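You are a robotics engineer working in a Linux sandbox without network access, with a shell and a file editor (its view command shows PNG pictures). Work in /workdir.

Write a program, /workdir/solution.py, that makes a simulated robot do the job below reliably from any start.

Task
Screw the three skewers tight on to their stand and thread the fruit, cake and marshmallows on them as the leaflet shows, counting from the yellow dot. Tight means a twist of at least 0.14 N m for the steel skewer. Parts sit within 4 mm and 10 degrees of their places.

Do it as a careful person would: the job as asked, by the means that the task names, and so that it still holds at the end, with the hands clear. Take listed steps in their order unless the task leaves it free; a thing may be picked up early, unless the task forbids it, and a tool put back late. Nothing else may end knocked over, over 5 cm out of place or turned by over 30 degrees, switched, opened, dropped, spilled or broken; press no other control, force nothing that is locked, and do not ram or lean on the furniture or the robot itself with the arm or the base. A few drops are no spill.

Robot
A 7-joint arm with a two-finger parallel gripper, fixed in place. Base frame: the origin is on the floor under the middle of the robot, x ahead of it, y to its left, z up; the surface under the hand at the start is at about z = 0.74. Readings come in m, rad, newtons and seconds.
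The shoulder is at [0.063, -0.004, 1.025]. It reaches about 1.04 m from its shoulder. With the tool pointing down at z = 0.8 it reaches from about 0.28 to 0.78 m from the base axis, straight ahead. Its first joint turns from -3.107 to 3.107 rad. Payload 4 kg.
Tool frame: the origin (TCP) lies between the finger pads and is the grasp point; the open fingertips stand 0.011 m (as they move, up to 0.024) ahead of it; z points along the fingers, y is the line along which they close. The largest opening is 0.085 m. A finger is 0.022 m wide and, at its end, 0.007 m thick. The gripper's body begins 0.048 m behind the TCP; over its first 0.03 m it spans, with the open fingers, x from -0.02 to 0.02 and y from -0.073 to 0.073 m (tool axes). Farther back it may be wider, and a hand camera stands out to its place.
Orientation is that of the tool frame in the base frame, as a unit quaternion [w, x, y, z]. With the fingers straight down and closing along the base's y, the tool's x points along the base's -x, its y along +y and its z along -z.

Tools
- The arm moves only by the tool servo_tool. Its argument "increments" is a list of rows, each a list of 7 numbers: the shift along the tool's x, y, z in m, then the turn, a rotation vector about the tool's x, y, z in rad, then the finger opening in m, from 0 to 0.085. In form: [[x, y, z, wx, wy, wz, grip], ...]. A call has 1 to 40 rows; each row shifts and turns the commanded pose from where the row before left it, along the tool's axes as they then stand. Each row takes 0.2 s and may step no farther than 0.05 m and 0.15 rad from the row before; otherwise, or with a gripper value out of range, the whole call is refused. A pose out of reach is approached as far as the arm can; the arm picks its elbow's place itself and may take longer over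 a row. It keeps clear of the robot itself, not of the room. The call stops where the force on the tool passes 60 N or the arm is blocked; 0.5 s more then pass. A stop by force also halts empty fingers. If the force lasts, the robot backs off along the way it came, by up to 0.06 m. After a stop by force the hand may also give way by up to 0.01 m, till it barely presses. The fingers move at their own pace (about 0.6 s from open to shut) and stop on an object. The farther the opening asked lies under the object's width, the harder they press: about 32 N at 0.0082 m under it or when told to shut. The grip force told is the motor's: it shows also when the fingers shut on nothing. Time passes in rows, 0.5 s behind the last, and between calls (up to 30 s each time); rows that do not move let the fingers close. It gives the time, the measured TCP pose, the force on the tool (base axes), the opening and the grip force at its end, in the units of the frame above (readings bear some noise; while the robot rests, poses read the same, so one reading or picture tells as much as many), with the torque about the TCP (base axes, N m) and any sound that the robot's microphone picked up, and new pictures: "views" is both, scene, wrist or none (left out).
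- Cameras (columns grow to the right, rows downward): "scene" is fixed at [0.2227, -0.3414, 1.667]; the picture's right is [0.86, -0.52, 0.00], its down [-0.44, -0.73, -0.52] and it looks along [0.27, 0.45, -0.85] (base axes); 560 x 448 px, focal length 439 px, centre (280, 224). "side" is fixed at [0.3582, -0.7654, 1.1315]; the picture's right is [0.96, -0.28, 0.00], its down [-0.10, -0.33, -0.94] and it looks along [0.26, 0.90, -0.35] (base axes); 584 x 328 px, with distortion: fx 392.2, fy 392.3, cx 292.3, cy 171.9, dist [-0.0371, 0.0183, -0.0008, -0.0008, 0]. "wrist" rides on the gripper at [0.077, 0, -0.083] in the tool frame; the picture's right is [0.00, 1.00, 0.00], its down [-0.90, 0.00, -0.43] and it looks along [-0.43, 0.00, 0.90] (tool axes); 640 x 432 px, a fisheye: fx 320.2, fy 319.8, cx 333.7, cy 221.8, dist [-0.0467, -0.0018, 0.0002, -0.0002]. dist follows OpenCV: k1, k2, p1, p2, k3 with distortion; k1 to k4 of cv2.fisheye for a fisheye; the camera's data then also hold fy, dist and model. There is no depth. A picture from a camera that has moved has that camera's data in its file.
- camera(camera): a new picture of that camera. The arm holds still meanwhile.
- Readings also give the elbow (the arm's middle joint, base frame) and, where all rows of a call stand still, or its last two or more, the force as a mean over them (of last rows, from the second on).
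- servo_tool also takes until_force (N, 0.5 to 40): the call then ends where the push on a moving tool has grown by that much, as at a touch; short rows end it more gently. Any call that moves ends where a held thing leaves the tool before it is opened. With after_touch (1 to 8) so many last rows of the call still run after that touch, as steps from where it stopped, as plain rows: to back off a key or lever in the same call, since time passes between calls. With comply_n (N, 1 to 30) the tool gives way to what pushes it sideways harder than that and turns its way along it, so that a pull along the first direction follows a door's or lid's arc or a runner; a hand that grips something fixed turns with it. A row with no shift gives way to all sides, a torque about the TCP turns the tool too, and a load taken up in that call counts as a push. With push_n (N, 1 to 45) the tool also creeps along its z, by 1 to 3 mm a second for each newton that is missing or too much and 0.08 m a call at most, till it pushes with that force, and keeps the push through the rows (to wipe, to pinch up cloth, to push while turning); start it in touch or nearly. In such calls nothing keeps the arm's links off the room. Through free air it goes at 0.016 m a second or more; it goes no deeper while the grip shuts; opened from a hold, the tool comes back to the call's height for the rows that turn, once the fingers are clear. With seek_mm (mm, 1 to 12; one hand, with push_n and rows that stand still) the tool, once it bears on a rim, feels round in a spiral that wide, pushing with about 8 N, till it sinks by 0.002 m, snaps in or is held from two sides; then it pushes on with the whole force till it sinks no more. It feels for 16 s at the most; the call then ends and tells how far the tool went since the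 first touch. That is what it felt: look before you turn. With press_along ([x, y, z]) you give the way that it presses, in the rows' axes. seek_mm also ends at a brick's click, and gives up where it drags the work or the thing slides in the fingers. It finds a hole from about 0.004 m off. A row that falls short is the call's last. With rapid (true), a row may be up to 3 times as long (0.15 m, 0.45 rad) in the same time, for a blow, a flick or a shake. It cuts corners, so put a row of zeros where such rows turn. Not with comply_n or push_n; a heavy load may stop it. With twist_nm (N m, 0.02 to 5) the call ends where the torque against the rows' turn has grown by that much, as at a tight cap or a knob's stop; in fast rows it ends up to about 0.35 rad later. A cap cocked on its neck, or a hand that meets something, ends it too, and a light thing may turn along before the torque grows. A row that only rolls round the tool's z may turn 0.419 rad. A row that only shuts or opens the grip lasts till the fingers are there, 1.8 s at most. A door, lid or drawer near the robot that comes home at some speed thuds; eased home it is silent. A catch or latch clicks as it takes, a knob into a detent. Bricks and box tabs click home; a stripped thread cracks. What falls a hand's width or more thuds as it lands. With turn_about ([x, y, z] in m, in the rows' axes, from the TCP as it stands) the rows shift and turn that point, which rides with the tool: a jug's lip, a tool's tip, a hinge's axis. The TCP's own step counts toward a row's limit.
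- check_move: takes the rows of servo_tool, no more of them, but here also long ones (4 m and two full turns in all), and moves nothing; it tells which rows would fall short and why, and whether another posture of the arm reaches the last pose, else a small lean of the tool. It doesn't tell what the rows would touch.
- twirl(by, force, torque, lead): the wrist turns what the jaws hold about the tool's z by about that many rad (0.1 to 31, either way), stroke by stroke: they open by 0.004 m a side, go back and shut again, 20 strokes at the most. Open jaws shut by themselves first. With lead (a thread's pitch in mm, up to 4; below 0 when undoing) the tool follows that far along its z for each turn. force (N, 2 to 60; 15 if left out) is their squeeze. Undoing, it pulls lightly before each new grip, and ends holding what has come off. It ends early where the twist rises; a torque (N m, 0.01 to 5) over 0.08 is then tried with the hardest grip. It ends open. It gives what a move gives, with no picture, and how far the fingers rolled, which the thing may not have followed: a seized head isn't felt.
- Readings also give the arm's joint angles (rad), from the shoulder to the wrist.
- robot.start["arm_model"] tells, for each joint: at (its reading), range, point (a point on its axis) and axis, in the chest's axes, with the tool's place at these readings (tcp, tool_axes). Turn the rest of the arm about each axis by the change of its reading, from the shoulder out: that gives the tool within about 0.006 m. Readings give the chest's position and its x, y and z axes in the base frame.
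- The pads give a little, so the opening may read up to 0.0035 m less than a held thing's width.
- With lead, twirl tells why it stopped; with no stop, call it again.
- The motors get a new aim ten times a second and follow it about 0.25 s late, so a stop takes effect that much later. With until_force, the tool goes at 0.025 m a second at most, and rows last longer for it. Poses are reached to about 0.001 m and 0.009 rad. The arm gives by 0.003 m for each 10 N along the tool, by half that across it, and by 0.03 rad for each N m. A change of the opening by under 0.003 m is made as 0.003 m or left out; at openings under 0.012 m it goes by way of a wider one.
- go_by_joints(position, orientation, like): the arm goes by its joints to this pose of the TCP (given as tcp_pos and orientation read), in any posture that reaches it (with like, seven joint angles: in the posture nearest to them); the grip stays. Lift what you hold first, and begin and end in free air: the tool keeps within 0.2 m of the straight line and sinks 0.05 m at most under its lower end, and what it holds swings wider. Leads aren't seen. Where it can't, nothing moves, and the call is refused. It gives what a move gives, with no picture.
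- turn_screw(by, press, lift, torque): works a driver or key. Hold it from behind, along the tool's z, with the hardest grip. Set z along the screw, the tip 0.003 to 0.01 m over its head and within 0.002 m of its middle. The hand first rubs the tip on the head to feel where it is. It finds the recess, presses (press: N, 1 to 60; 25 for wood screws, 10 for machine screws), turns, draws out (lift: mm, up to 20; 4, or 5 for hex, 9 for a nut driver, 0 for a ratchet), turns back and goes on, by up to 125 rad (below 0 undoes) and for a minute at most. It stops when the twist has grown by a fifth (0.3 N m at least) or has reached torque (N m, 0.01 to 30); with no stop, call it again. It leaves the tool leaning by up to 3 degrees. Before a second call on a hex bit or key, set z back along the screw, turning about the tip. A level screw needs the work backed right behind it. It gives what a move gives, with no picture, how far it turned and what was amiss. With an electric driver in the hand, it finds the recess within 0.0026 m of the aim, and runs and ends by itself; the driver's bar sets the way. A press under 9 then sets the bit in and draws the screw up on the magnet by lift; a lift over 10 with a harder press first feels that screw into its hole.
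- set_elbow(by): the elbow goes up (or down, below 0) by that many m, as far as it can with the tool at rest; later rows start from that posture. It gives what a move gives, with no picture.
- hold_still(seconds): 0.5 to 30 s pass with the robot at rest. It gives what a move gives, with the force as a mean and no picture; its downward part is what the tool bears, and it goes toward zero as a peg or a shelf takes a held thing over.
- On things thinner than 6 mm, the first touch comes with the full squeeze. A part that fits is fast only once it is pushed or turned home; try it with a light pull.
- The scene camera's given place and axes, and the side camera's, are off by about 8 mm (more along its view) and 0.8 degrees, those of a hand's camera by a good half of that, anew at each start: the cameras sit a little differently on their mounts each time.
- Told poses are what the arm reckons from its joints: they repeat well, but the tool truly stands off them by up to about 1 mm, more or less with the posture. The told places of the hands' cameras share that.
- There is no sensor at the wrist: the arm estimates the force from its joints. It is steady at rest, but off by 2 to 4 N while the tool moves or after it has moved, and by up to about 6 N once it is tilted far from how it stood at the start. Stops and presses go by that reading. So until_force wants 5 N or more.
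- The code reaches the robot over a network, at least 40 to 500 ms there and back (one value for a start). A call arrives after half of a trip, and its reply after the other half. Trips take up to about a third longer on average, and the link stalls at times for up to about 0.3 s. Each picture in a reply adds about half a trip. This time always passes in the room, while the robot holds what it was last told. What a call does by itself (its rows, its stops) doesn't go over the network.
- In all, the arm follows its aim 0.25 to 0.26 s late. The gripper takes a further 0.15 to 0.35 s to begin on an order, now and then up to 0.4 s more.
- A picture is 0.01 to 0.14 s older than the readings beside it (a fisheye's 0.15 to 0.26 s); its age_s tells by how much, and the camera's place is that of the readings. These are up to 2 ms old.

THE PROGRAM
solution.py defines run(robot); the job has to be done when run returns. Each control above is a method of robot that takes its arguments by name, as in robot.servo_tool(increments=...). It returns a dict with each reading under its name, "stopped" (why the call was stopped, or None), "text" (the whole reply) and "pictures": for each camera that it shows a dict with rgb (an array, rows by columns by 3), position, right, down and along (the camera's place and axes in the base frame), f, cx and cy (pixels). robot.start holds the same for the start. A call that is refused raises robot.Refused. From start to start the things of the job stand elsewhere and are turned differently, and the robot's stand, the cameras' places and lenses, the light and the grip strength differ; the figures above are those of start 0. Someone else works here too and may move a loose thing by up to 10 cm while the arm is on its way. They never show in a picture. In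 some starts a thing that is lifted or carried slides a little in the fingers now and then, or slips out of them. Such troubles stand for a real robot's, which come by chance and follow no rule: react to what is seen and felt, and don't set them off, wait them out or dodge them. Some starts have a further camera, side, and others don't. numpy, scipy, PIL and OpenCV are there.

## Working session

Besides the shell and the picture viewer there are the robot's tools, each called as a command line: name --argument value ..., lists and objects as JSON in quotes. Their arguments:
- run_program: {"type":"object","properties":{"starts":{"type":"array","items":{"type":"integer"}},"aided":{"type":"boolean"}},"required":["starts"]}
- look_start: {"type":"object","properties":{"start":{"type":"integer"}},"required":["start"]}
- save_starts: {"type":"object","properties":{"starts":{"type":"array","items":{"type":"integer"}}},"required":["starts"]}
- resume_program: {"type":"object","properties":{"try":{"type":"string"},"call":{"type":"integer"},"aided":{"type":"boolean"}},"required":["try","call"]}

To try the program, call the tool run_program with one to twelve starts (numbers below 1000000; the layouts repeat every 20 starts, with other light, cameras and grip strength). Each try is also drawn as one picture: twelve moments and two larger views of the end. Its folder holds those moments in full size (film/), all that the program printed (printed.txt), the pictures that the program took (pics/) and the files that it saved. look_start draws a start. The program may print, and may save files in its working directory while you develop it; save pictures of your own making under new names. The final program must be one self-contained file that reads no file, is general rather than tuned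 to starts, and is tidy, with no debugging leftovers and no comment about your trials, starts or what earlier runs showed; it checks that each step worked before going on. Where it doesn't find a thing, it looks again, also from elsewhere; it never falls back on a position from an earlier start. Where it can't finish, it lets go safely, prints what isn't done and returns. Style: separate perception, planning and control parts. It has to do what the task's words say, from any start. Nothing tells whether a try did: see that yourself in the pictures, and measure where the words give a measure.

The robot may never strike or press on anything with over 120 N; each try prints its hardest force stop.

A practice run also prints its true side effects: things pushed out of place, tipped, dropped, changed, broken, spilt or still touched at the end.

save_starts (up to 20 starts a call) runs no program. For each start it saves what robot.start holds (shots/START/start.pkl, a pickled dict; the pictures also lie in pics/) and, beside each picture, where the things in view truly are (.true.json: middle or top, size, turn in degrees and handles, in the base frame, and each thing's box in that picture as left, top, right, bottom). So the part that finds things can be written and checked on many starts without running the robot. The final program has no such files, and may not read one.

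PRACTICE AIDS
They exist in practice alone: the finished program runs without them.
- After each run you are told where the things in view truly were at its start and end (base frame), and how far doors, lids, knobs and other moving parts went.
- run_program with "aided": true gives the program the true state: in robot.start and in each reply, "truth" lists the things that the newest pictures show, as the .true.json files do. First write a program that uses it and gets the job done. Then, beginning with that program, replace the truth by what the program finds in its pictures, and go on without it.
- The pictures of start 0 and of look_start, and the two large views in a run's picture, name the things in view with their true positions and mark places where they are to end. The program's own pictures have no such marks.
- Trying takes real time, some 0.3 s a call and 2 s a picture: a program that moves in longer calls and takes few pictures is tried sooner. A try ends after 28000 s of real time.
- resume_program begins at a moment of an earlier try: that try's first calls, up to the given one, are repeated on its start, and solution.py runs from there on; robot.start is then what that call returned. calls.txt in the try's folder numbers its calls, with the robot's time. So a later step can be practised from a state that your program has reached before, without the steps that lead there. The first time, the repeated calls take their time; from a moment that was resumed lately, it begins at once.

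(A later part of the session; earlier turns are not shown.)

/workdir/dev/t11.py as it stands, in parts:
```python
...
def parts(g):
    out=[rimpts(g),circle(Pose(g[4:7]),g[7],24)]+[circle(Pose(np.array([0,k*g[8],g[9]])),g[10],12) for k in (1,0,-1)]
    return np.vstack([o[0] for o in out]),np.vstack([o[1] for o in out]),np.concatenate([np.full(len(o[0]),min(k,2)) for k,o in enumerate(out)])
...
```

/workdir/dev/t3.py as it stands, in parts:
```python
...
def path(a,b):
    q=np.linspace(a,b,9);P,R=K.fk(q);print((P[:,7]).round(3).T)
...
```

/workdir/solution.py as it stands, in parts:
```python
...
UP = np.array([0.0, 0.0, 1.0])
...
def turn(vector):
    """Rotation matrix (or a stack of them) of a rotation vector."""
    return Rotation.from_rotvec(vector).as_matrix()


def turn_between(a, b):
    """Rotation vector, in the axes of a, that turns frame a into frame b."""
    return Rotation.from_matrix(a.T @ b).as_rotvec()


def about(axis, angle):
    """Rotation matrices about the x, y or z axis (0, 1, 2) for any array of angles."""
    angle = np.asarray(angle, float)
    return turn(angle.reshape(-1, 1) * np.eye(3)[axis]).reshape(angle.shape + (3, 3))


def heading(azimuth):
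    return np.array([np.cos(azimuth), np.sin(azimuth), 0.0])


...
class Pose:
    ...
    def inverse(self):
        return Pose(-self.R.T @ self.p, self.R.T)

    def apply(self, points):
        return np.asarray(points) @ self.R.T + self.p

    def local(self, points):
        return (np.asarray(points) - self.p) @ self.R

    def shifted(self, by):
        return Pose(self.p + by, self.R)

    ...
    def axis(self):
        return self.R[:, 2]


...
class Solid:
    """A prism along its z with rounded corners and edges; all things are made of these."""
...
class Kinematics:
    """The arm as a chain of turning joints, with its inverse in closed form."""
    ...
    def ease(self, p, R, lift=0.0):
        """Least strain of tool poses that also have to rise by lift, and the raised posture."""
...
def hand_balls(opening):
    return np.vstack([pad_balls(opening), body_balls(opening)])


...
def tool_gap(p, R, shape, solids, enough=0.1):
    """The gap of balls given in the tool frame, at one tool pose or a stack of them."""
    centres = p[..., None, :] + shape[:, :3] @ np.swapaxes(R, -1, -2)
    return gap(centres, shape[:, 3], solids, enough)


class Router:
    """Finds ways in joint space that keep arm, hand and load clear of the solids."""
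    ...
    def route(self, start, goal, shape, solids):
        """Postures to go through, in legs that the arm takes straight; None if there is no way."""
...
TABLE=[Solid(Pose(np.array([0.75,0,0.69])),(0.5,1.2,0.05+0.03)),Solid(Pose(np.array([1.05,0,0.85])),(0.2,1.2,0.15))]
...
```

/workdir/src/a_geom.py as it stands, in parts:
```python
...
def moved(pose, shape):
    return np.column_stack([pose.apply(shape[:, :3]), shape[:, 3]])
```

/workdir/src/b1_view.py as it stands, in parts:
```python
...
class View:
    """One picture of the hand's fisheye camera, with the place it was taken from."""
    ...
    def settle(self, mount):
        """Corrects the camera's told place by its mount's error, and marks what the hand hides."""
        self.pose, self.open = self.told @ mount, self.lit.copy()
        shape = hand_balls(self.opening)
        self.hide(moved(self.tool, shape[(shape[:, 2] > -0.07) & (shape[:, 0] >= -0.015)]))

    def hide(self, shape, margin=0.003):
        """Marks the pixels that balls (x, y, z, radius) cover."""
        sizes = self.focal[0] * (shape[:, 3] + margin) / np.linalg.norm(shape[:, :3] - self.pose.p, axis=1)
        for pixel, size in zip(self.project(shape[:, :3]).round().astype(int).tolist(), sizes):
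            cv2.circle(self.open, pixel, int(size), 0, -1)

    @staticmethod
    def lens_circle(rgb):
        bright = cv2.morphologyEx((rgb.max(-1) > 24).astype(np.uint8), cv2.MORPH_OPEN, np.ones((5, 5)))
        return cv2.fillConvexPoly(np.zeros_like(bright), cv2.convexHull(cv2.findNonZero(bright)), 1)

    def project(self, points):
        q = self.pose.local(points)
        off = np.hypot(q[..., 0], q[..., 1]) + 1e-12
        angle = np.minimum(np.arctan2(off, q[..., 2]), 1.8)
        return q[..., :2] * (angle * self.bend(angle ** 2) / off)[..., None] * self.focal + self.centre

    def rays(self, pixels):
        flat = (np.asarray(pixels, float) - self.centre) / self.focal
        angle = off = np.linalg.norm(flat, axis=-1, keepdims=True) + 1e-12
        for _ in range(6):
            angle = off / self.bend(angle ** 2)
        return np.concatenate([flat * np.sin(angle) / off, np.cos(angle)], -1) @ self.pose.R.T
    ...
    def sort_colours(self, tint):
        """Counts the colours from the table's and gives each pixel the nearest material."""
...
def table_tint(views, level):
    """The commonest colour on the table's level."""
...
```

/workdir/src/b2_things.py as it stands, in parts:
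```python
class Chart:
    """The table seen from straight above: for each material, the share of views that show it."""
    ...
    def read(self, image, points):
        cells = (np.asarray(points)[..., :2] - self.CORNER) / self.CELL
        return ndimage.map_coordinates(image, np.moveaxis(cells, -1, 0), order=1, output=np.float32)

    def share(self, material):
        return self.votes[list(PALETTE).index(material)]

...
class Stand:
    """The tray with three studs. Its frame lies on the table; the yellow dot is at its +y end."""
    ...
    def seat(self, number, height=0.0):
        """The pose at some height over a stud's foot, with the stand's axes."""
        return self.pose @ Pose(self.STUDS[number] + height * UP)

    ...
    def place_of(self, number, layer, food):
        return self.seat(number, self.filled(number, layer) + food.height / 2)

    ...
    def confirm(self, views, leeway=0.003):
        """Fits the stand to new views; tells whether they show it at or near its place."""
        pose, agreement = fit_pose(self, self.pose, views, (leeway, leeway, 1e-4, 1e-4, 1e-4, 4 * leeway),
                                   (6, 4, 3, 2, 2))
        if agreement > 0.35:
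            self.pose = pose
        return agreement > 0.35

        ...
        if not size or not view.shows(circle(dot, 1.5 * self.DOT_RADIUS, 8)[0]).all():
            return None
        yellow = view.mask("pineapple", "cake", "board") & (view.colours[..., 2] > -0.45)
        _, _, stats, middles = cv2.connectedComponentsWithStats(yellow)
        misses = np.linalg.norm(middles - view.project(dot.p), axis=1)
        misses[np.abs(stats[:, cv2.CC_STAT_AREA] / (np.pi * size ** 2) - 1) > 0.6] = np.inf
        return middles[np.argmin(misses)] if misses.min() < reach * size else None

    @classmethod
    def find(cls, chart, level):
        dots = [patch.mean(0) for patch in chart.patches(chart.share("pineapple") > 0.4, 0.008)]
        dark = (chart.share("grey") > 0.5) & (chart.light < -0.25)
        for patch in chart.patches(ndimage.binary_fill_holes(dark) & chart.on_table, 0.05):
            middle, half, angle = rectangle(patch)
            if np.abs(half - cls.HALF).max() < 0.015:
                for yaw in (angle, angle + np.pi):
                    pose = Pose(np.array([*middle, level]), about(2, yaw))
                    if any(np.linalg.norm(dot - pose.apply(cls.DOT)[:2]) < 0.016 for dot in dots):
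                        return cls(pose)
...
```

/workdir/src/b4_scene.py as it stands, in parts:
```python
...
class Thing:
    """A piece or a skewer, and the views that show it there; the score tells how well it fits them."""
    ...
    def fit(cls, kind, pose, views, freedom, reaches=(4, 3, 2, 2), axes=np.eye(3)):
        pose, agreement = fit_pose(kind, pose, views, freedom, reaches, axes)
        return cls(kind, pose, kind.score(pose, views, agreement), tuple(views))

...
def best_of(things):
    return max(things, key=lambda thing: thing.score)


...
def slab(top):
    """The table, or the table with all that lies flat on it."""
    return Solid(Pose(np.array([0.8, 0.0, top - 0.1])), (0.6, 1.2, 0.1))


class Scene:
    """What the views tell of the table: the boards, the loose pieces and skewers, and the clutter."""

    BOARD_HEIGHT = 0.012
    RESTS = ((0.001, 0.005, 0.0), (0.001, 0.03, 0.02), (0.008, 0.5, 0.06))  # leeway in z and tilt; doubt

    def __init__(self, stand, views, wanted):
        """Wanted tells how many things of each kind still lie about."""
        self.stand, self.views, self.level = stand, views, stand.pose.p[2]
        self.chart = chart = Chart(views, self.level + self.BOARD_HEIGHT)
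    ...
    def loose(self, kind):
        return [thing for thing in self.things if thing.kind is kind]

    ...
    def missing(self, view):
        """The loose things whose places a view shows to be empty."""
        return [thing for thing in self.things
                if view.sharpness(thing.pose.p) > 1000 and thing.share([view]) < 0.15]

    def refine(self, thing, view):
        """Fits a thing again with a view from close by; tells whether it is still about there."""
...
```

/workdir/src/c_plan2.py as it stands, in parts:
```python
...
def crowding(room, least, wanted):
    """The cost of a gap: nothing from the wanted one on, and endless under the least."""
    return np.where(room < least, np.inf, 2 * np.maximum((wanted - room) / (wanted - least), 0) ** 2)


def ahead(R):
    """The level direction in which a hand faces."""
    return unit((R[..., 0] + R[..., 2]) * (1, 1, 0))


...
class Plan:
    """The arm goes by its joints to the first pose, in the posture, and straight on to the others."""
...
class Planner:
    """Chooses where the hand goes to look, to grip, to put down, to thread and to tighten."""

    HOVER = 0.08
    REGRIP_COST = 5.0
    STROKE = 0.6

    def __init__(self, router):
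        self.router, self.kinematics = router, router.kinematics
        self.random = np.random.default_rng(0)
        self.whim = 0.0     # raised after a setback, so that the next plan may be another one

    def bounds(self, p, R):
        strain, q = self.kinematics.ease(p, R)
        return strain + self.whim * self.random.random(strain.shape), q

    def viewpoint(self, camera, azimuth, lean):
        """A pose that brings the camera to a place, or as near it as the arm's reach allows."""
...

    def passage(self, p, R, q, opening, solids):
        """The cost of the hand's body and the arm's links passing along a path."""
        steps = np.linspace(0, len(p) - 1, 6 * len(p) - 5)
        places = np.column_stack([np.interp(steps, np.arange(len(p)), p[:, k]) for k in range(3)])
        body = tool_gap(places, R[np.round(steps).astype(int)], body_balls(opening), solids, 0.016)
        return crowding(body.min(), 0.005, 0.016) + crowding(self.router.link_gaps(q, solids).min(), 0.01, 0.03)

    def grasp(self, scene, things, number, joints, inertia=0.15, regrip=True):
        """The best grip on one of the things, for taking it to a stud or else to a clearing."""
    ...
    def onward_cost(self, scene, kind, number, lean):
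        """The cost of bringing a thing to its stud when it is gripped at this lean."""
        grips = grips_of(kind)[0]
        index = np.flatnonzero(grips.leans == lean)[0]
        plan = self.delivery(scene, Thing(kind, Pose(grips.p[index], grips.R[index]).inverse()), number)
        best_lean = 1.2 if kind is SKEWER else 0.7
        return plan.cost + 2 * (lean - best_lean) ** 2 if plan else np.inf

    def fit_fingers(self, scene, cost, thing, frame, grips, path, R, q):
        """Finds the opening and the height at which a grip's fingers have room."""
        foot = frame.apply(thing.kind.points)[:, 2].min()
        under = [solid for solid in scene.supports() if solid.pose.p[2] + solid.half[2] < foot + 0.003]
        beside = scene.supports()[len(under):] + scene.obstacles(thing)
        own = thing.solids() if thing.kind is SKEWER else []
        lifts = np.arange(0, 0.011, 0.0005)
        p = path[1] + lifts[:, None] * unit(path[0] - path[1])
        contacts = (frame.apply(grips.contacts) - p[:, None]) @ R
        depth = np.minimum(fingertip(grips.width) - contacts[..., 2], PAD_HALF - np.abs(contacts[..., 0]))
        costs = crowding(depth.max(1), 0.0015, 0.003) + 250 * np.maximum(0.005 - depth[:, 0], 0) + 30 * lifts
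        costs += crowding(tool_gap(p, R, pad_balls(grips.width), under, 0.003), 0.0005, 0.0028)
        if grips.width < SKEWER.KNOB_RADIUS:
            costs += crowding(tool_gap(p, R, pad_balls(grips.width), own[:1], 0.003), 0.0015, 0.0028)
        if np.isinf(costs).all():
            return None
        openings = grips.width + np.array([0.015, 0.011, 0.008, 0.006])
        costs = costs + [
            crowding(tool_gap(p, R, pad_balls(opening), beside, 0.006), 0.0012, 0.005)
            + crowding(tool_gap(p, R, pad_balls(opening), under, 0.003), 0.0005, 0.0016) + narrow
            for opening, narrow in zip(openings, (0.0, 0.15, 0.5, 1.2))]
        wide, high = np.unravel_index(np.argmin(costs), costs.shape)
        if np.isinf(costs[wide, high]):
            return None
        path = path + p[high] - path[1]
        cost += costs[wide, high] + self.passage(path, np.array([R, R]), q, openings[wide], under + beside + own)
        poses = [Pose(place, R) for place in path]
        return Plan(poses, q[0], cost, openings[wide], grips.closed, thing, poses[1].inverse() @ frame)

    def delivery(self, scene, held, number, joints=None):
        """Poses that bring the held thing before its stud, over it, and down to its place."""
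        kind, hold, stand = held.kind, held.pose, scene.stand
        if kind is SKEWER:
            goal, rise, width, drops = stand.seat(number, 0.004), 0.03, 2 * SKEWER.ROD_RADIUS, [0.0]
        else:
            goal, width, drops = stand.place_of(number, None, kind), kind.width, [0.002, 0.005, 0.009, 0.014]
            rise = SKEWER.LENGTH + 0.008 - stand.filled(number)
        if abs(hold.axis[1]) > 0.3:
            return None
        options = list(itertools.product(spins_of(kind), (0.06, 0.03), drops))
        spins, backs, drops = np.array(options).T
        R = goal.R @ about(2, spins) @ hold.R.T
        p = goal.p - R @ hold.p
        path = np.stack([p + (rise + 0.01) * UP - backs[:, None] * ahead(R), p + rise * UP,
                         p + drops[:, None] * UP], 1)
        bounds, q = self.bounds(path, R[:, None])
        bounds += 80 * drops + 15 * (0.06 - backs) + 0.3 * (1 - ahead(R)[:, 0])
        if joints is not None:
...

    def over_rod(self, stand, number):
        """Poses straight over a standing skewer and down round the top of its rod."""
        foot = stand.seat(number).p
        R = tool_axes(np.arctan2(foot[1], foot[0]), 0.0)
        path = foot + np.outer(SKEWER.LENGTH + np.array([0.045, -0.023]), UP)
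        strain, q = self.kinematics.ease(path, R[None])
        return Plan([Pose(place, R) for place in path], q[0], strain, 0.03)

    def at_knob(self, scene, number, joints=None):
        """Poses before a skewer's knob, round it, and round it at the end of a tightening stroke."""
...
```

```bash
cd /workdir; grep -rn "Stand.find\|\.find(" dev/t*.py | head -3; cat > src/d_ctrl.py <<'EOF'
# ======================================================================================
# Control
# ======================================================================================

class Setback(Exception):
    """A step did not work out; the job looks again and decides what to do next."""


class Arm:
    """Moves the hand and keeps its newest readings."""

    FELL_SHORT, FELT_FORCE, FELT_TWIST = "out of reach", "as much as was asked", "the torque grew"

    def __init__(self, robot):
        self.robot = robot
        self.kinematics = Kinematics(robot.start)
        self.router = Router(self.kinematics)
        self.opening = min(robot.start["grip_width"], 0.085)
        self.note(robot.start)

    def note(self, reply):
        w, x, y, z = reply["orientation"]
        self.pose = Pose(np.array(reply["tcp_pos"]), Rotation.from_quat([x, y, z, w]).as_matrix())
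        self.joints = np.array(reply["joint angles"])
        self.width, self.squeeze = round(max(reply["grip_width"], 0.0), 3), reply["gripper_force"]

    def call(self, control, **arguments):
        try:
            reply = getattr(self.robot, control)(**arguments)
        except self.robot.Refused as refusal:
            raise Setback(f"{control} was refused: {refusal}") from None
        self.note(reply)
        return reply

    def servo(self, rows, **options):
        """Runs rows of servo_tool; gives why they stopped early, if they did."""
        for first in range(0, len(rows), 40):
            increments = [[*map(float, row), self.opening] for row in rows[first:first + 40]]
            reply = self.call("servo_tool", increments=increments, views="none", **options)
            if reply["stopped"] or self.FELL_SHORT in reply["text"]:
                return reply["stopped"] or self.FELL_SHORT
        return None

    def set_opening(self, opening):
        self.opening = float(np.clip(opening, 0.0, 0.085))
        self.servo(np.zeros((1, 6)))

    def is_near(self, pose, distance, angle):
        return (np.linalg.norm(pose.p - self.pose.p) < distance
                and np.linalg.norm(turn_between(self.pose.R, pose.R)) < angle)

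    def try_slide(self, goal, step=0.02, **options):
        """Goes straight toward a pose; gives why it stopped early, if it did."""
        shift, spin = goal.p - self.pose.p, turn_between(self.pose.R, goal.R)
        count = int(max(np.linalg.norm(shift) / step, np.linalg.norm(spin) / 0.1)) + 1
        return self.servo([[*shift @ self.pose.R @ turn(spin * k / count) / count, *spin / count]
                           for k in range(count)], **options)

    def slide(self, goal, step=0.02):
        if stop := self.try_slide(goal, step):
            raise Setback(stop)

    def reach(self, goal):
        """Goes straight to a pose, and takes up what the arm lacks of it."""
        for _ in range(3):
            if not self.is_near(goal, 0.0004, 0.006):
                self.slide(goal)

    def feel_toward(self, goal, force=6.0):
        """Goes straight toward a pose until something is really in the way; gives how far it is left off."""
        for _ in range(6):
            before = self.pose.p
            stop = self.try_slide(goal, 0.005, until_force=force)
            if stop and self.FELT_FORCE not in stop:
                raise Setback(stop)
            if not stop or np.linalg.norm(self.pose.p - before) < 0.0015:
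                break
        return np.linalg.norm(goal.p - self.pose.p)

    def travel(self, goal, posture, solids, load):
        """Goes by the joints to a pose, round the solids."""
        stops = self.router.route(self.joints, posture, np.vstack([hand_balls(self.width), load]), solids)
        if stops is None:
            raise Setback("no clear way for the arm")
        for number, q in enumerate(stops, 1):
            pose = goal if number == len(stops) else self.kinematics.pose(q)
            x, y, z, w = Rotation.from_matrix(pose.R).as_quat().tolist()
            reply = self.call("go_by_joints", position=pose.p.tolist(), orientation=[w, x, y, z], like=q.tolist())
            if reply["stopped"]:
                raise Setback(reply["stopped"])

    def pinch(self, closed):
        """Closes slowly on a soft piece, and a little farther if the pads do not feel it."""
        for closer in (0.0, 0.0006, 0.0012):
            if abs(self.opening - closed - 0.005) > 0.003:
                self.set_opening(closed + 0.005)
            self.set_opening(closed - closer)
            if self.squeeze > 0.45:
                return

    def twirl(self, angle):
        """Spins what stands between the open jaws along its thread, clockwise as the hand sees it."""
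        for _ in range(6):
            reply = self.call("twirl", by=float(max(angle, 1.0)), force=20.0, lead=1.0)
            angle -= reply["fingers rolled"]
            if reply["stopped"] or angle < 0.5:
                break
        self.opening = self.width

    def twist(self, point, angle, torque):
        """Turns the hand about the upright through a point; gives how far, and whether the torque was felt."""
        before, rows = self.pose.R, int(abs(angle) / 0.03)
        stop = self.servo([[0, 0, 0, *UP @ before * angle / rows]] * rows,
                          turn_about=self.pose.local(point).tolist(), twist_nm=torque)
        if stop and self.FELT_TWIST not in stop:
            raise Setback(stop)
        return np.linalg.norm(turn_between(before, self.pose.R)), bool(stop)


class Eye:
    """The hand's camera, with what is known of its mount and its colour cast."""

    def __init__(self, arm):
        self.arm, self.mount, self.tint = arm, Pose(np.zeros(3)), None

    def look(self):
        self.arm.call("hold_still", seconds=0.5)
        picture = self.arm.robot.camera(camera="wrist")["pictures"]["wrist"]
        view = View(picture, self.arm.pose, self.arm.width, self.mount)
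        if self.tint is not None:
            view.sort_colours(self.tint)
        return view


EOF
cat > src/e_job.py <<'EOF'
# ======================================================================================
# The job
# ======================================================================================

# The leaflet's three skewers, counted from the yellow dot; each from the bottom up.
RECIPE = [[FOODS[name] for name in skewer.split()] for skewer in (
    "cake strawberry marshmallow pineapple melon",
    "pineapple cake melon marshmallow strawberry",
    "melon marshmallow cake strawberry pineapple")]


class Job:
    """Takes the leaflet's steps in order. After a setback it looks at everything anew and tries again."""

    TRIES = 8
    THREAD, TWIST = 21.0, 0.24      # rad that take a skewer down its stud; N m at which tightening stops

    def __init__(self, robot):
        self.arm = Arm(robot)
        self.eye, self.planner = Eye(self.arm), Planner(self.arm.router)
        self.stand = self.scene = None
        self.held = None        # the thing in the hand, posed in the tool's frame
        self.errand = None      # the kind and stud of a thing that was picked up and is not yet seen in place

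    def steps(self):
        yield "find the stand and the parts", self.get_bearings
        for number in range(len(RECIPE)):
            yield f"set skewer {number + 1} on its stud", partial(self.set_skewer, number)
            yield f"screw skewer {number + 1} down", partial(self.screw_down, number)
            yield f"tighten skewer {number + 1}", partial(self.tighten, number)
        for layer, foods in enumerate(zip(*RECIPE)):
            for number, food in enumerate(foods):
                yield f"thread the {food.name} on skewer {number + 1}", partial(self.thread, number, layer)
        yield "take the hand away", self.rise

    def run(self):
        steps = list(self.steps())
        while steps and self.attempt(*steps[0]):
            steps.pop(0)
        if steps:
            self.let_go()
            print("Not done:", "; ".join(name for name, _ in steps))
        else:
            print("All three skewers are screwed on and threaded.")

    def attempt(self, name, step):
        for tries in range(self.TRIES):
            self.planner.vary(0.3 * max(tries - 1, 0))
            try:
                if tries:
                    self.take_stock()
                step()
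                return True
            except Setback as setback:
                print(f"{name}: {setback}")
        return False

    def let_go(self):
        try:
            if self.held:
                self.rise()
                self.put_down(None)
            self.rise()
        except Setback as setback:
            print(f"letting go: {setback}")

    # ---- moving and looking ----

    def load(self):
        """Balls that fill the held thing, in the tool's frame."""
        return moved(self.held.pose, self.held.kind.shape()) if self.held else np.zeros((0, 4))

    def go(self, plan, solids=None):
        """Brings the hand to a plan's first pose."""
        if plan is None:
            raise Setback("no pose for the hand is both clear and within reach")
        if self.arm.is_near(plan.poses[0], 0.015, 0.2):
            self.arm.slide(plan.poses[0])
        else:
            self.arm.travel(plan.poses[0], plan.posture, solids or self.scene.solids(), self.load())

    def rise(self):
        """Lifts the hand straight up until it, and what it holds, is well over the skewers' tips."""
        pose = self.arm.pose
        shape = moved(pose, np.vstack([hand_balls(self.arm.width), self.load()]))
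        self.arm.try_slide(pose.shifted(max(TABLE + 0.22 - (shape[:, 2] - shape[:, 3]).min(), 0) * UP))

    def look(self, plan=None, solids=None):
        """A view, from a plan's first pose or from where the hand is, less what the held thing hides."""
        if plan:
            self.go(plan, solids)
        view = self.eye.look()
        view.hide(moved(view.tool, self.load()))
        return view

    def overview(self):
        """Views of the whole table, from a height that is safe wherever things now lie."""
        skewers = self.stand and not self.stand.bare.all()
        solids = [slab(TABLE + (0.18 if skewers else 0.04)), self.scene.clutter if self.scene else BACKDROP]
        return [self.look(plan, solids) for plan in self.planner.overviews(self.arm.pose.p[1])]

    def wanted(self):
        """How many things of each kind are not yet on the stand."""
        placed = [kind for kind, _ in self.stand.load()]
        return {kind: len(RECIPE) - placed.count(kind) for kind in (SKEWER, *FOODS.values())}

    def get_bearings(self):
        """Finds the stand, learns the camera's colours and mount from it, and finds the parts."""
        self.eye = Eye(self.arm)
        views = self.overview()
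        self.eye.tint = table_tint(views, TABLE)
        for view in views:
            view.sort_colours(self.eye.tint)
        stand = Stand.find(views, TABLE)
        if stand is None:
            raise Setback("the stand is not in sight")
        close = [self.look(plan, [slab(TABLE + 0.04), BACKDROP]) for plan in self.planner.close_ups(stand)]
        self.eye.mount, agreement = calibrate(stand, views + close)
        if agreement < 0.55:
            raise Setback("the views of the stand do not agree")
        for view in views:
            view.settle(self.eye.mount)
        self.stand = stand
        self.scene = Scene(stand, views, self.wanted())

    def take_stock(self):
        """Finds out anew where everything is, also the thing that was on its way."""
        self.rise()
        if self.stand is None:
            return
        in_hand = self.held and find_in_hand(self.held, self.eye.look())
        self.held = in_hand or self.held
        views = self.overview()
        if not self.stand.follow(views):
            raise Setback("the stand is not in sight")
        if self.errand and not in_hand and self.has_arrived():
            self.held = None
        for view in views:
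            for kind, pose in self.stand.load():
                view.hide(moved(pose, kind.shape()))
        self.scene = Scene(self.stand, views, self.wanted())
        if self.held and not in_hand and len(self.scene.loose(self.held.kind)) == self.wanted()[self.held.kind]:
            self.held = None
        if self.held and (not in_hand or self.planner.whim.any()):
            self.put_down(None)

    # ---- picking up and putting down ----

    def see_held(self):
        """Looks how the held thing sits in the hand now; gives the view, less what that thing hides."""
        view = self.eye.look()
        seen = find_in_hand(self.held, view)
        if seen is None or self.held.kind is SKEWER and self.arm.width < SKEWER.ROD_RADIUS:
            raise Setback(f"the {self.held.kind.name} is not in the hand")
        self.held = seen
        view.hide(moved(view.tool, self.load()))
        return view

    def hover(self, kind, number):
        """Brings the hand over a thing of a kind; gives a grip that a look from there bears out."""
        if not self.scene.loose(kind):
            raise Setback(f"no {kind.name} is in sight")
        plan = self.planner.grasp(self.scene, self.scene.loose(kind), number, self.arm.joints)
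        self.arm.set_opening(self.planner.PEEK)
        for _ in range(4):
            self.go(plan)
            view = self.look()
            if self.scene.missing(view) or not self.scene.refine(plan.thing, view):
                raise Setback("things are no longer where they were seen")
            plan = self.planner.grasp(self.scene, [plan.thing], number, self.arm.joints, inertia=2.0)
            if plan and self.arm.is_near(plan.poses[0], 0.015, 0.2):
                return plan
        raise Setback(f"the {kind.name} looks different each time")

    def pick(self, kind, number):
        arm, plan = self.arm, self.hover(kind, number)
        over, at = plan.poses
        arm.set_opening(plan.opening)
        arm.reach(over)
        if arm.feel_toward(at) > 0.003:
            raise Setback(f"the fingers met something on their way to the {kind.name}")
        seen = find_in_hand(Thing(kind, plan.hold), self.eye.look())
        if seen is None or np.linalg.norm(seen.pose.p - plan.hold.p) > 0.006:
            raise Setback(f"the {kind.name} is not between the fingers")
        self.scene.things.remove(plan.thing)
        self.held, self.errand = Thing(kind, plan.hold), (kind, number)
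        if kind is SKEWER:
            arm.set_opening(0.0)
        else:
            arm.pinch(plan.closed)
        arm.slide(over, 0.01)
        self.see_held()

    def put_down(self, number):
        """Lays the held thing in a clearing, so that it can be taken from there for a stud."""
        plan = self.planner.put_down(self.scene, self.held, self.arm.width, number)
        self.go(plan)
        self.arm.feel_toward(plan.poses[1])
        self.arm.set_opening(plan.opening)
        self.held = self.errand = None
        self.scene.things.append(plan.thing)
        self.arm.slide(plan.poses[0])

    def fetch(self, kind, number):
        """Picks a thing up, with a stop in a clearing if need be; gives the plan that delivers it."""
        for _ in range(4):
            if not self.held:
                self.pick(kind, number)
            plan = self.planner.delivery(self.scene, self.held, self.arm.width, number)
            if plan and plan.cost < self.planner.REGRIP_COST:
                return plan
            self.put_down(number)
        raise Setback(f"no grip on the {kind.name} lets the hand set it in place")

    # ---- at the stand ----

    def confirm_stand(self, view):
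        if not self.stand.confirm([view]):
            raise Setback("the stand is no longer where it was seen")

    def line_up(self, plan, number):
        """Brings the held thing right over its stud, and aims anew for as long as looks call for it."""
        for _ in range(5):
            self.go(plan)
            self.confirm_stand(self.see_held())
            plan = self.planner.delivery(self.scene, self.held, self.arm.width, number, self.arm.joints)
            if plan and self.arm.is_near(plan.poses[0], 0.015, 0.2):
                self.arm.reach(plan.poses[1])
                aimed = self.held.pose
                self.see_held()
                if np.linalg.norm((self.arm.pose.R @ (self.held.pose.p - aimed.p))[:2]) < 0.0012:
                    return plan
        raise Setback(f"the {self.held.kind.name} does not sit still in the hand")

    def release(self, plan):
        """Opens the hand, draws it back the way it came, and looks whether the thing has stayed."""
        self.arm.set_opening(plan.opening)
        self.held = None
        self.arm.slide(plan.poses[1])
        self.arm.slide(plan.poses[0])
        if not self.has_arrived():
            raise Setback(f"the {self.errand[0].name} is not in its place")

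    def has_arrived(self):
        """Looks whether the thing that was on its way is in its place, and counts it if it is."""
        kind, number = self.errand
        seen = self.stand.find_next(kind, number, self.look(self.planner.inspection(self.stand, number)))
        if seen:
            self.stand.add(kind, number)
            self.errand = None
        return seen

    def set_skewer(self, number):
        if self.stand.bare[number]:
            plan = self.line_up(self.fetch(SKEWER, number), number)
            self.feel_for_stud(plan)
            self.release(plan)

    def feel_for_stud(self, plan):
        """Touches down on the stud at several places, and stays where the knob sinks over it."""
        arm, (over, seated) = self.arm, plan.poses[1:]
        spots, depths = self.planner.touch_pattern(seated), []

        def touch(spot):
            arm.reach(Pose(np.array([*spot.p[:2], arm.pose.p[2]]), spot.R))
            arm.feel_toward(spot.shifted(-0.008 * UP), 5.0)
            return arm.pose.p[2]

        for spot in spots:
            depths.append(touch(spot))
            if depths[-1] < max(depths) - 0.0045:
                return
            arm.slide(arm.pose.shifted((max(depths) + 0.003 - depths[-1]) * UP))
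            if np.ptp(depths) > 0.0045 and touch(spots[np.argmin(depths)]) < max(depths) - 0.0045:
                return
        raise Setback("the knob does not sink over the stud")

    def screw_down(self, number):
        """Spins the skewer down its thread by the top of its rod."""
        arm, plan = self.arm, self.planner.over_rod(self.stand, number)
        arm.set_opening(plan.opening)
        self.confirm_stand(self.look(plan))
        over, at = self.planner.over_rod(self.stand, number).poses
        arm.reach(over)
        if arm.feel_toward(at) > 0.003:
            raise Setback("the fingers met the skewer's tip")
        arm.reach(at)
        try:
            arm.twirl(self.THREAD)
        finally:
            arm.set_opening(plan.opening)
        arm.slide(Pose(over.p, arm.pose.R))

    def tighten(self, number):
        """Turns the knob, stroke by stroke, until it twice takes the full twist and hardly gives."""
        arm = self.arm
        arm.set_opening(self.planner.PEEK)
        self.go(self.planner.at_knob(self.scene, number))
        self.confirm_stand(self.look())
        plan = self.planner.at_knob(self.scene, number, arm.joints)
        self.go(plan)
        arm.set_opening(plan.opening)
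        before, at = plan.poses[:2]
        if arm.feel_toward(at) > 0.003:
            raise Setback("the fingers met something on their way to the knob")
        firm = 0
        for _ in range(30):
            arm.reach(at)
            arm.set_opening(0.0)
            try:
                turned, felt = arm.twist(self.stand.seat(number).p, -self.planner.STROKE, self.TWIST)
            finally:
                arm.set_opening(plan.opening)
            firm = firm + 1 if felt and turned < 0.3 else 0
            if firm == 2:
                break
        arm.slide(at)
        arm.slide(before)
        if firm < 2:
            raise Setback("the skewer does not get tight")

    def thread(self, number, layer):
        if len(self.stand.stacks[number]) > layer:
            return
        plan = self.line_up(self.fetch(RECIPE[number][layer], number), number)
        over, down = plan.poses[1:]
        aimed = self.held.pose
        self.arm.feel_toward(over.shifted(-0.018 * UP))
        self.see_held()
        if np.linalg.norm(self.held.pose.p - aimed.p) > 0.005:
            raise Setback("the skewer's tip missed the hole")
        if self.arm.feel_toward(down) > 0.005:
            raise Setback("the piece sticks on the skewer")
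        self.release(plan)


def run(robot):
    Job(robot).run()
EOF
python3 - <<'EOF'
s=open('/workdir/src/c_plan2.py').read()
s=s.replace('''    HOVER = 0.08
    REGRIP_COST = 5.0
    STROKE = 0.6
''','''    HOVER, PEEK = 0.08, 0.05    # height and opening at which the hand looks at what it is about to grip
    REGRIP_COST = 5.0
    STROKE = 0.6                # rad of one tightening stroke
''')
s=s.replace('''        self.whim = 0.0     # raised after a setback, so that the next plan may be another one

    def bounds(self, p, R):
        strain, q = self.kinematics.ease(p, R)
        return strain + self.whim * self.random.random(strain.shape), q
''','''        self.vary(0.0)

    def vary(self, amount):
        """Takes a chance liking for some orientations, so that a plan that failed is not made again."""
        self.whim = amount * self.random.normal(size=(3, 3))

    def bounds(self, p, R):
        strain, q = self.kinematics.ease(p, R)
        return strain + np.abs((R[..., 0, :, :] * self.whim).sum((-2, -1))), q
''')
s=s.replace('''    def passage(self''','''    def overviews(self, side):
        """Viewpoints in two rows over the table, from the given side on; never twice the same."""
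        near = [(0.46, y, 0.28) for y in (0.48, 0.16, -0.16, -0.48)]
        far = [(0.68, -0.44, 0.44), (0.72, -0.15, 0.40), (0.72, 0.15, 0.40), (0.68, 0.44, 0.44)]
        for x, y, lean in np.array(near + far) * (1, np.copysign(1, side), 1):
            stray = self.random.uniform(-1, 1, 3) * (0.015, 0.03, 0.15) * (1 + self.whim.any())
            yield self.viewpoint((x + stray[0], y + stray[1], TABLE + 0.37), 0.6 * np.arctan2(y, x) + stray[2], lean)

    def close_ups(self, stand):
        """Viewpoints round the stand, with the hand turned widely, from which to learn the camera's mount."""
        return [self.viewpoint(stand.pose.p + offset, azimuth, lean) for offset, azimuth, lean in (
            ((0.01, 0.10, 0.24), -1.2, 0.44), ((-0.06, 0.06, 0.22), -0.3, 0.7), ((0.06, 0.0, 0.24), 0.0, 0.15),
            ((-0.09, -0.04, 0.23), 0.2, 0.75), ((0.01, -0.10, 0.24), 1.2, 0.44))]

    def inspection(self, stand, number):
        """A viewpoint that shows a skewer from its tip to its knob."""
        azimuth = np.clip(self.whim[0, 0], -0.6, 0.6)
        return self.viewpoint(stand.seat(number, SKEWER.LENGTH + 0.16).p - 0.075 * heading(azimuth), azimuth, 0.7)

    def passage(self''')
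s=s.replace('''        plan = self.delivery(scene, Thing(kind, Pose(grips.p[index], grips.R[index]).inverse()), number)
''','''        plan = self.delivery(scene, Thing(kind, Pose(grips.p[index], grips.R[index]).inverse()), grips.width, number)
''')
s=s.replace('''        poses = [Pose(place, R) for place in path]
        return Plan(poses, q[0], cost, openings[wide]''','''        cost += crowding(tool_gap(path[0], R, hand_balls(self.PEEK), beside, 0.012), 0.004, 0.012)
        poses = [Pose(place, R) for place in path]
        return Plan(poses, q[0], cost, openings[wide]''')
s=s.replace('''    def delivery(self, scene, held, number, joints=None):''','''    def delivery(self, scene, held, width, number, joints=None):''')
s=s.replace('''            goal, rise, width, drops = stand.seat(number, 0.004), 0.03, 2 * SKEWER.ROD_RADIUS, [0.0]
        else:
            goal, width, drops = stand.place_of(number, None, kind), kind.width, [0.002, 0.005, 0.009, 0.014]
''','''            goal, rise, drops = stand.seat(number, 0.004), 0.03, [0.0]
        else:
            goal, drops = stand.place_of(number, None, kind), [0.002, 0.005, 0.009, 0.014]
''')
s=s.replace('''        if abs(hold.axis[1]) > 0.3:
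            return None
''','''        if abs(hold.axis[1]) > 0.3 or kind is SKEWER and width > SKEWER.KNOB_RADIUS:
            return None
''')
s=s.replace('''    def over_rod(self''','''    @staticmethod
    def touch_pattern(aim):
        """Poses from which a knob feels for its stud: one well beside the aim, then outward from the aim."""
        forward = ahead(aim.R)
        grid = [(0.003 * (i + j % 2 / 2), 0.0026 * j) for i in range(-4, 5) for j in range(-2, 3)]
        offsets = [(0.0, 0.007)] + sorted(grid, key=lambda spot: np.hypot(spot[0], 1.5 * spot[1]))[:25]
        return [aim.shifted(a * forward + b * np.cross(UP, forward)) for a, b in offsets]

    def over_rod(self''')
open('/workdir/src/c_plan2.py','w').write(s)

s=open('/workdir/src/b2_things.py').read()
s=s.replace('''    @classmethod
    def find(cls, chart, level):
''','''    def add(self, kind, number):
        if kind is SKEWER:
            self.bare[number] = False
        else:
            self.stacks[number].append(kind)

    def find_next(self, kind, number, view):
        """The skewer that a view shows on a stud, or the piece on top of a stack; None if it is not there."""
        if kind is SKEWER:
            seen = Thing.fit(kind, self.seat(number, 0.004), [view], (0.001, 0.001, 0.002, 0.02, 0.02, 0.01))
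            return seen if seen.score > 0.4 else None
        place = self.place_of(number, None, kind)
        seen = best_of([Thing.fit(kind, place @ Pose(np.zeros(3), about(2, yaw)), [view],
                                  (0.002, 0.002, 0.001, 0.01, 0.01, 0.3)) for yaw in (0.0, 0.3, -0.3)])
        return seen if seen.score > 0.45 and seen.share([view]) > 0.6 else None

    def follow(self, views):
        """Finds the stand again in views of the whole table, wherever it now is."""
        if not self.confirm(views) and (found := Stand.find(views, self.pose.p[2])):
            self.pose = found.pose
        return self.confirm(views)

    @classmethod
    def find(cls, views, level):
        chart = Chart(views, level + cls.TOP)
''')
open('/workdir/src/b2_things.py','w').write(s)
s=open('/workdir/src/b4_scene.py').read()
s=s.replace('''class Scene:
''','''TABLE = 0.74
BACKDROP = Solid(Pose(np.array([1.02, 0.0, TABLE])), (0.2, 1.2, 0.28))     # stands in for clutter not yet seen


class Scene:
''')
open('/workdir/src/b4_scene.py','w').write(s)
EOF
cat > dev/inst.py <<'EOF'


# ---- dev instrumentation (not part of the final program) ----
import pickle as _pk, sys as _sys, time as _tm, traceback as _tb
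_LOG, _TXT, _J = [], [], {}
def _say(*a): _TXT.append('%7.1f ' % _J.get('t', 0) + ' '.join(str(x) for x in a))
def _flush():
    open('dev.txt', 'w').write('\n'.join(_TXT) + '\n'); _pk.dump(_LOG, open('log.pkl', 'wb'))
def _pp(P): return None if P is None else (P.p.copy(), P.R.copy())
def _stack():
    f, out = _sys._getframe(2), []
    while f:
        if isinstance(f.f_locals.get('self'), Job): out.append(f.f_code.co_name)
        f = f.f_back
    return [n for n in out if n not in ('run', 'attempt', 'look', '<listcomp>', '_attempt')]
def _state():
    j = _J['job']; st = j.stand
    return dict(stand=st and (_pp(st.pose), st.bare.copy(), [[f.name for f in s] for s in st.stacks]), held=j.held and (j.held.kind.name, _pp(j.held.pose), j.held.score),
                errand=j.errand and (j.errand[0].name, j.errand[1]), mount=_pp(j.eye.mount), tint=j.eye.tint,
                things=j.scene and [(t.kind.name, _pp(t.pose)) for t in j.scene.things], boards=j.scene and [(_pp(b.pose), b.half) for b in j.scene.boards])
class _Robot:
    def __init__(s, r): s.r, s.start, s.Refused, s.n = r, r.start, r.Refused, 0
    def __getattr__(s, name):
        def f(**k):
            r = getattr(s.r, name)(**k); s.n += 1; _J['t'] = r.get('t', _J.get('t', 0)); _J['last'] = r
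            if name == 'camera':
                j = _J['job']; P = {a: b for a, b in r['pictures']['wrist'].items() if a != 'rgb'}
                _LOG.append(dict(n=s.n, t=_J['t'], pic=P, p=j.arm.pose.p, R=j.arm.pose.R, w=j.arm.width, truth=r.get('truth'), by=_stack(), **_state()))
                _J['truth'] = r.get('truth'); _say('  pic', s.n, '<'.join(_stack()))
            else:
                extra = [l for l in r['text'].split('\n') if l.split(':')[0] not in ('t', 'tcp_pos', 'orientation', 'force', 'mean force', 'wrist_torque', 'grip_width', 'gripper_force', 'joint angles', 'elbow', 'chest position', 'chest axes')]
                if extra: _say('  call', s.n, name, '<'.join(_stack()[:2]), r['tcp_pos'], r['force'], ' | '.join(x[:110] for x in extra))
            if s.n > _J.get('max', 1e9): raise SystemExit
            return r
        return f
def _wrap(cls, name, after):
    old = getattr(cls, name)
    def new(*a, **k):
        t0 = _tm.process_time(); r = old(*a, **k); after(r, _tm.process_time() - t0, *a); return r
    setattr(cls, name, new)
def _mm(v): return (np.asarray(v) * 1000).round(1).tolist()
def _dg(v): return np.degrees(v).round(1).tolist()
def _desc(pl):
    if pl is None: return 'NONE'
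    R = pl.poses[-1].R
    return 'az%.0f lean%.0f roll%.0f cost %.1f op%.0f at %s' % (np.degrees(np.arctan2(*ahead(R)[1::-1])), np.degrees(np.arccos(-R[2, 2])), np.degrees(np.arcsin(R[2, 1])), pl.cost, pl.opening * 1000, pl.poses[-1].p.round(3).tolist())
_KN = {'cake': 'cake', 'core': 'strawberry', 'mars': 'marshmallow', 'pine': 'pineapple', 'melo': 'melon', 'stee': 'skewer'}
def _true(kind, pose):
    c = pose.apply(0.081 * UP) if kind is SKEWER else pose.p
    T = [t for t in _J.get('truth') or [] if _KN.get(t['name'][:4]) == kind.name and np.linalg.norm(t['centre'] - c) < 0.03]
    return [('err', _mm(c - t['centre']), 'yaw', t['yaw'], 'tilt', t['tilt']) for t in T]
def _top(): return not any(f.name in ('onward_cost', 'put_down', 'work_out') for f in _tb.extract_stack() if f.name != 'put_down' or 'planner' not in (f.line or 'planner'))
_old_fih = find_in_hand
def find_in_hand(held, view):
    t0 = _tm.process_time(); r = _old_fih(held, view)
    _say('    hand', held.kind.name, 'NONE' if r is None else ('d', _mm(r.pose.p - held.pose.p), _dg(held.pose.R @ turn_between(held.pose.R, r.pose.R)), round(float(r.score), 2), _true(r.kind, view.tool @ r.pose), 'tilt %.0f' % np.degrees(np.arccos((view.tool @ r.pose).axis[2]))), 'f', _J['job'].arm.squeeze, '%.1fs' % (_tm.process_time() - t0))
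    return r
_old_fit = fit_pose
def fit_pose(model, pose, *a, **k):
    r = _old_fit(model, pose, *a, **k)
    if isinstance(model, Stand): _say('    stand d', _mm((r[0].p - pose.p)[:2]), _dg(turn_between(pose.R, r[0].R)[2]), round(float(r[1]), 2))
    return r
_old_cal = calibrate
def calibrate(stand, views):
    r = _old_cal(stand, views); _say('    calibrate', _mm(r[0].p), _dg(turn_between(np.eye(3), r[0].R)), round(float(r[1]), 2), 'stand', stand.pose.p.round(4).tolist(), _dg(np.arctan2(stand.pose.R[1, 0], stand.pose.R[0, 0]))); return r
_wrap(Scene, '__init__', lambda r, dt, s, st, v, w: _say('    scene', {k.name[:4]: (len(s.loose(k)), n) for k, n in w.items() if len(s.loose(k)) != n}, len(s.boards), 'boards %.1fs' % dt))
_wrap(Scene, 'missing', lambda r, dt, *a: r and _say('    missing', [(t.kind.name, t.pose.p.round(3).tolist()) for t in r]))
_wrap(Scene, 'refine', lambda r, dt, s, t, v: _say('    refine', t.kind.name, r, t.pose.p.round(3).tolist(), 'tilt %.0f' % np.degrees(np.arccos(t.pose.axis[2])), _true(t.kind, t.pose), '%.1fs' % dt))
_wrap(Stand, 'find_next', lambda r, dt, s, k, n, v: _say('    next', k.name, 'NONE' if r is None else (round(float(r.score), 2), round(float(r.share([v])), 2), _mm(s.seat(n).local(r.pose.p)), _dg(turn_between(s.pose.R, r.pose.R)), _true(k, r.pose))))
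for _n in ('grasp', 'delivery', 'put_down', 'at_knob'):
    _wrap(Planner, _n, lambda r, dt, *a, _n=_n: isinstance(_sys._getframe(2).f_locals.get('self'), Job) and _say('    plan', _n, _desc(r), '%.1fs' % dt))
_wrap(Arm, 'pinch', lambda r, dt, s, c: _say('    pinch', round(c * 1000, 1), '->', round(s.opening * 1000, 1), _J['last']['grip_width'], s.squeeze))
_wrap(Arm, 'feel_toward', lambda r, dt, s, *a: r > 0.001 and _say('    feel left', round(r * 1000, 1), s.pose.p.round(4).tolist()))
def _tw(r, dt, s, *a):
    b = s.robot.hold_still(seconds=0.5)['wrist_torque'][2] if _J.get('tq') else None
    _say('    twist', _dg(r[0]), r[1], _J['last']['wrist_torque'], _J['last']['gripper_force'], b)
_wrap(Arm, 'twist', _tw)
_old_attempt = Job.attempt
def _attempt(self, name, step):
    _say('STEP', name)
    try: return _old_attempt(self, name, step)
    finally: _flush()
Job.attempt = _attempt
_old_print = print
def print(*a): _say('PRINT', *a); _old_print(('%.0f ' % _J.get('t', 0) + ' '.join(map(str, a)))[:150])
def run(robot):
    _J['job'] = j = Job(_Robot(robot))
    try: j.run()
    except SystemExit: pass
    except Exception: _say(_tb.format_exc()); _old_print(_tb.format_exc()[-700:])
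    finally: _flush()
EOF
cat > dev/mki.sh <<'EOF'
#!/bin/bash
cd /workdir; cat src/[a-e]*.py dev/inst.py > solution.py; echo "$1" >> solution.py; python3 -m py_compile solution.py
EOF
chmod +x dev/mki.sh; dev/mki.sh "_J['max']=260"; python3 -m pyflakes solution.py 2>/dev/null | head
```

```text
dev/t8.py:7:    t1=time.time(); ch=Chart(V[:8],0.754); st=Stand.find(ch,0.74); t2=time.time()
dev/t9.py:17:    ch=Chart(V[:8],0.754); st=Stand.find(ch,0.74)
```

run_program --starts '[0]' --aided true

```text
start 0: the program ran to its end; ended at 507 s after 262 calls; force stops 0; side effects: kebab rod0 is still touched; picture: runs/017_start0/film.png
truly, at the start (base frame, m): cake cube middle [0.469, 0.501, 0.753], turned -101.0 degrees; cored strawberry middle [0.461, 0.331, 0.754], turned 178.0 degrees; marshmallow middle [0.762, 0.425, 0.753], turned -11.0 degrees; pineapple chunk middle [0.722, -0.044, 0.75], turned -49.0 degrees; melon round middle [0.617, -0.008, 0.755], turned 3.0 degrees; pineapple chunk middle [0.475, 0.015, 0.75], turned 82.0 degrees; cake cube middle [0.498, 0.257, 0.753], turned 128.0 degrees; melon round middle [0.468, 0.084, 0.751], turned -33.0 degrees; marshmallow middle [0.617, 0.308, 0.753], turned 176.0 degrees; cored strawberry middle [0.518, 0.564, 0.754], turned 80.0 degrees; melon round middle [0.491, -0.125, 0.751], turned 60.0 degrees; marshmallow middle [0.463, 0.397, 0.753], turned 141.0 degrees; cake cube middle [0.527, 0.428, 0.765], turned -4.0 degrees; cored strawberry middle [0.698, 0.253, 0.754], turned -166.0 degrees; pineapple chunk middle [0.549, 0.002, 0.755], turned 180.0 degrees; steel skewer middle [0.762, 0.072, 0.749], turned -8.0 degrees
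truly, at the end (base frame, m): cake cube middle [0.469, 0.501, 0.753], turned -101.0 degrees; cored strawberry middle [0.461, 0.331, 0.754], turned 178.0 degrees; marshmallow middle [0.762, 0.425, 0.753], turned -11.0 degrees; pineapple chunk middle [0.722, -0.044, 0.75], turned -49.0 degrees; melon round middle [0.617, -0.008, 0.755], turned 3.0 degrees; pineapple chunk middle [0.475, 0.015, 0.75], turned 82.0 degrees; cake cube middle [0.498, 0.257, 0.753], turned 128.0 degrees; melon round middle [0.468, 0.084, 0.751], turned -33.0 degrees; marshmallow middle [0.617, 0.308, 0.753], turned 176.0 degrees; cored strawberry middle [0.518, 0.564, 0.754], turned 80.0 degrees; melon round middle [0.491, -0.125, 0.751], turned 60.0 degrees; marshmallow middle [0.463, 0.397, 0.753], turned 141.0 degrees; cake cube middle [0.527, 0.428, 0.765], turned -4.0 degrees; cored strawberry middle [0.698, 0.253, 0.754], turned -166.0 degrees; pineapple chunk middle [0.549, 0.002, 0.755], turned 180.0 degrees; steel skewer middle [0.591, -0.34, 0.982], turned 82.0 degrees
178 set skewer 1 on its stud: the skewer is not in its place
258 set skewer 1 on its stud: stopped in row 5: the held thing left the tool; the commanded pose is now the measured one
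355 set skewer 1 on its stud: go_by_joints was refused: it found no way there; nothing moved
436 set skewer 1 on its stud: the skewer is not between the fingers
```

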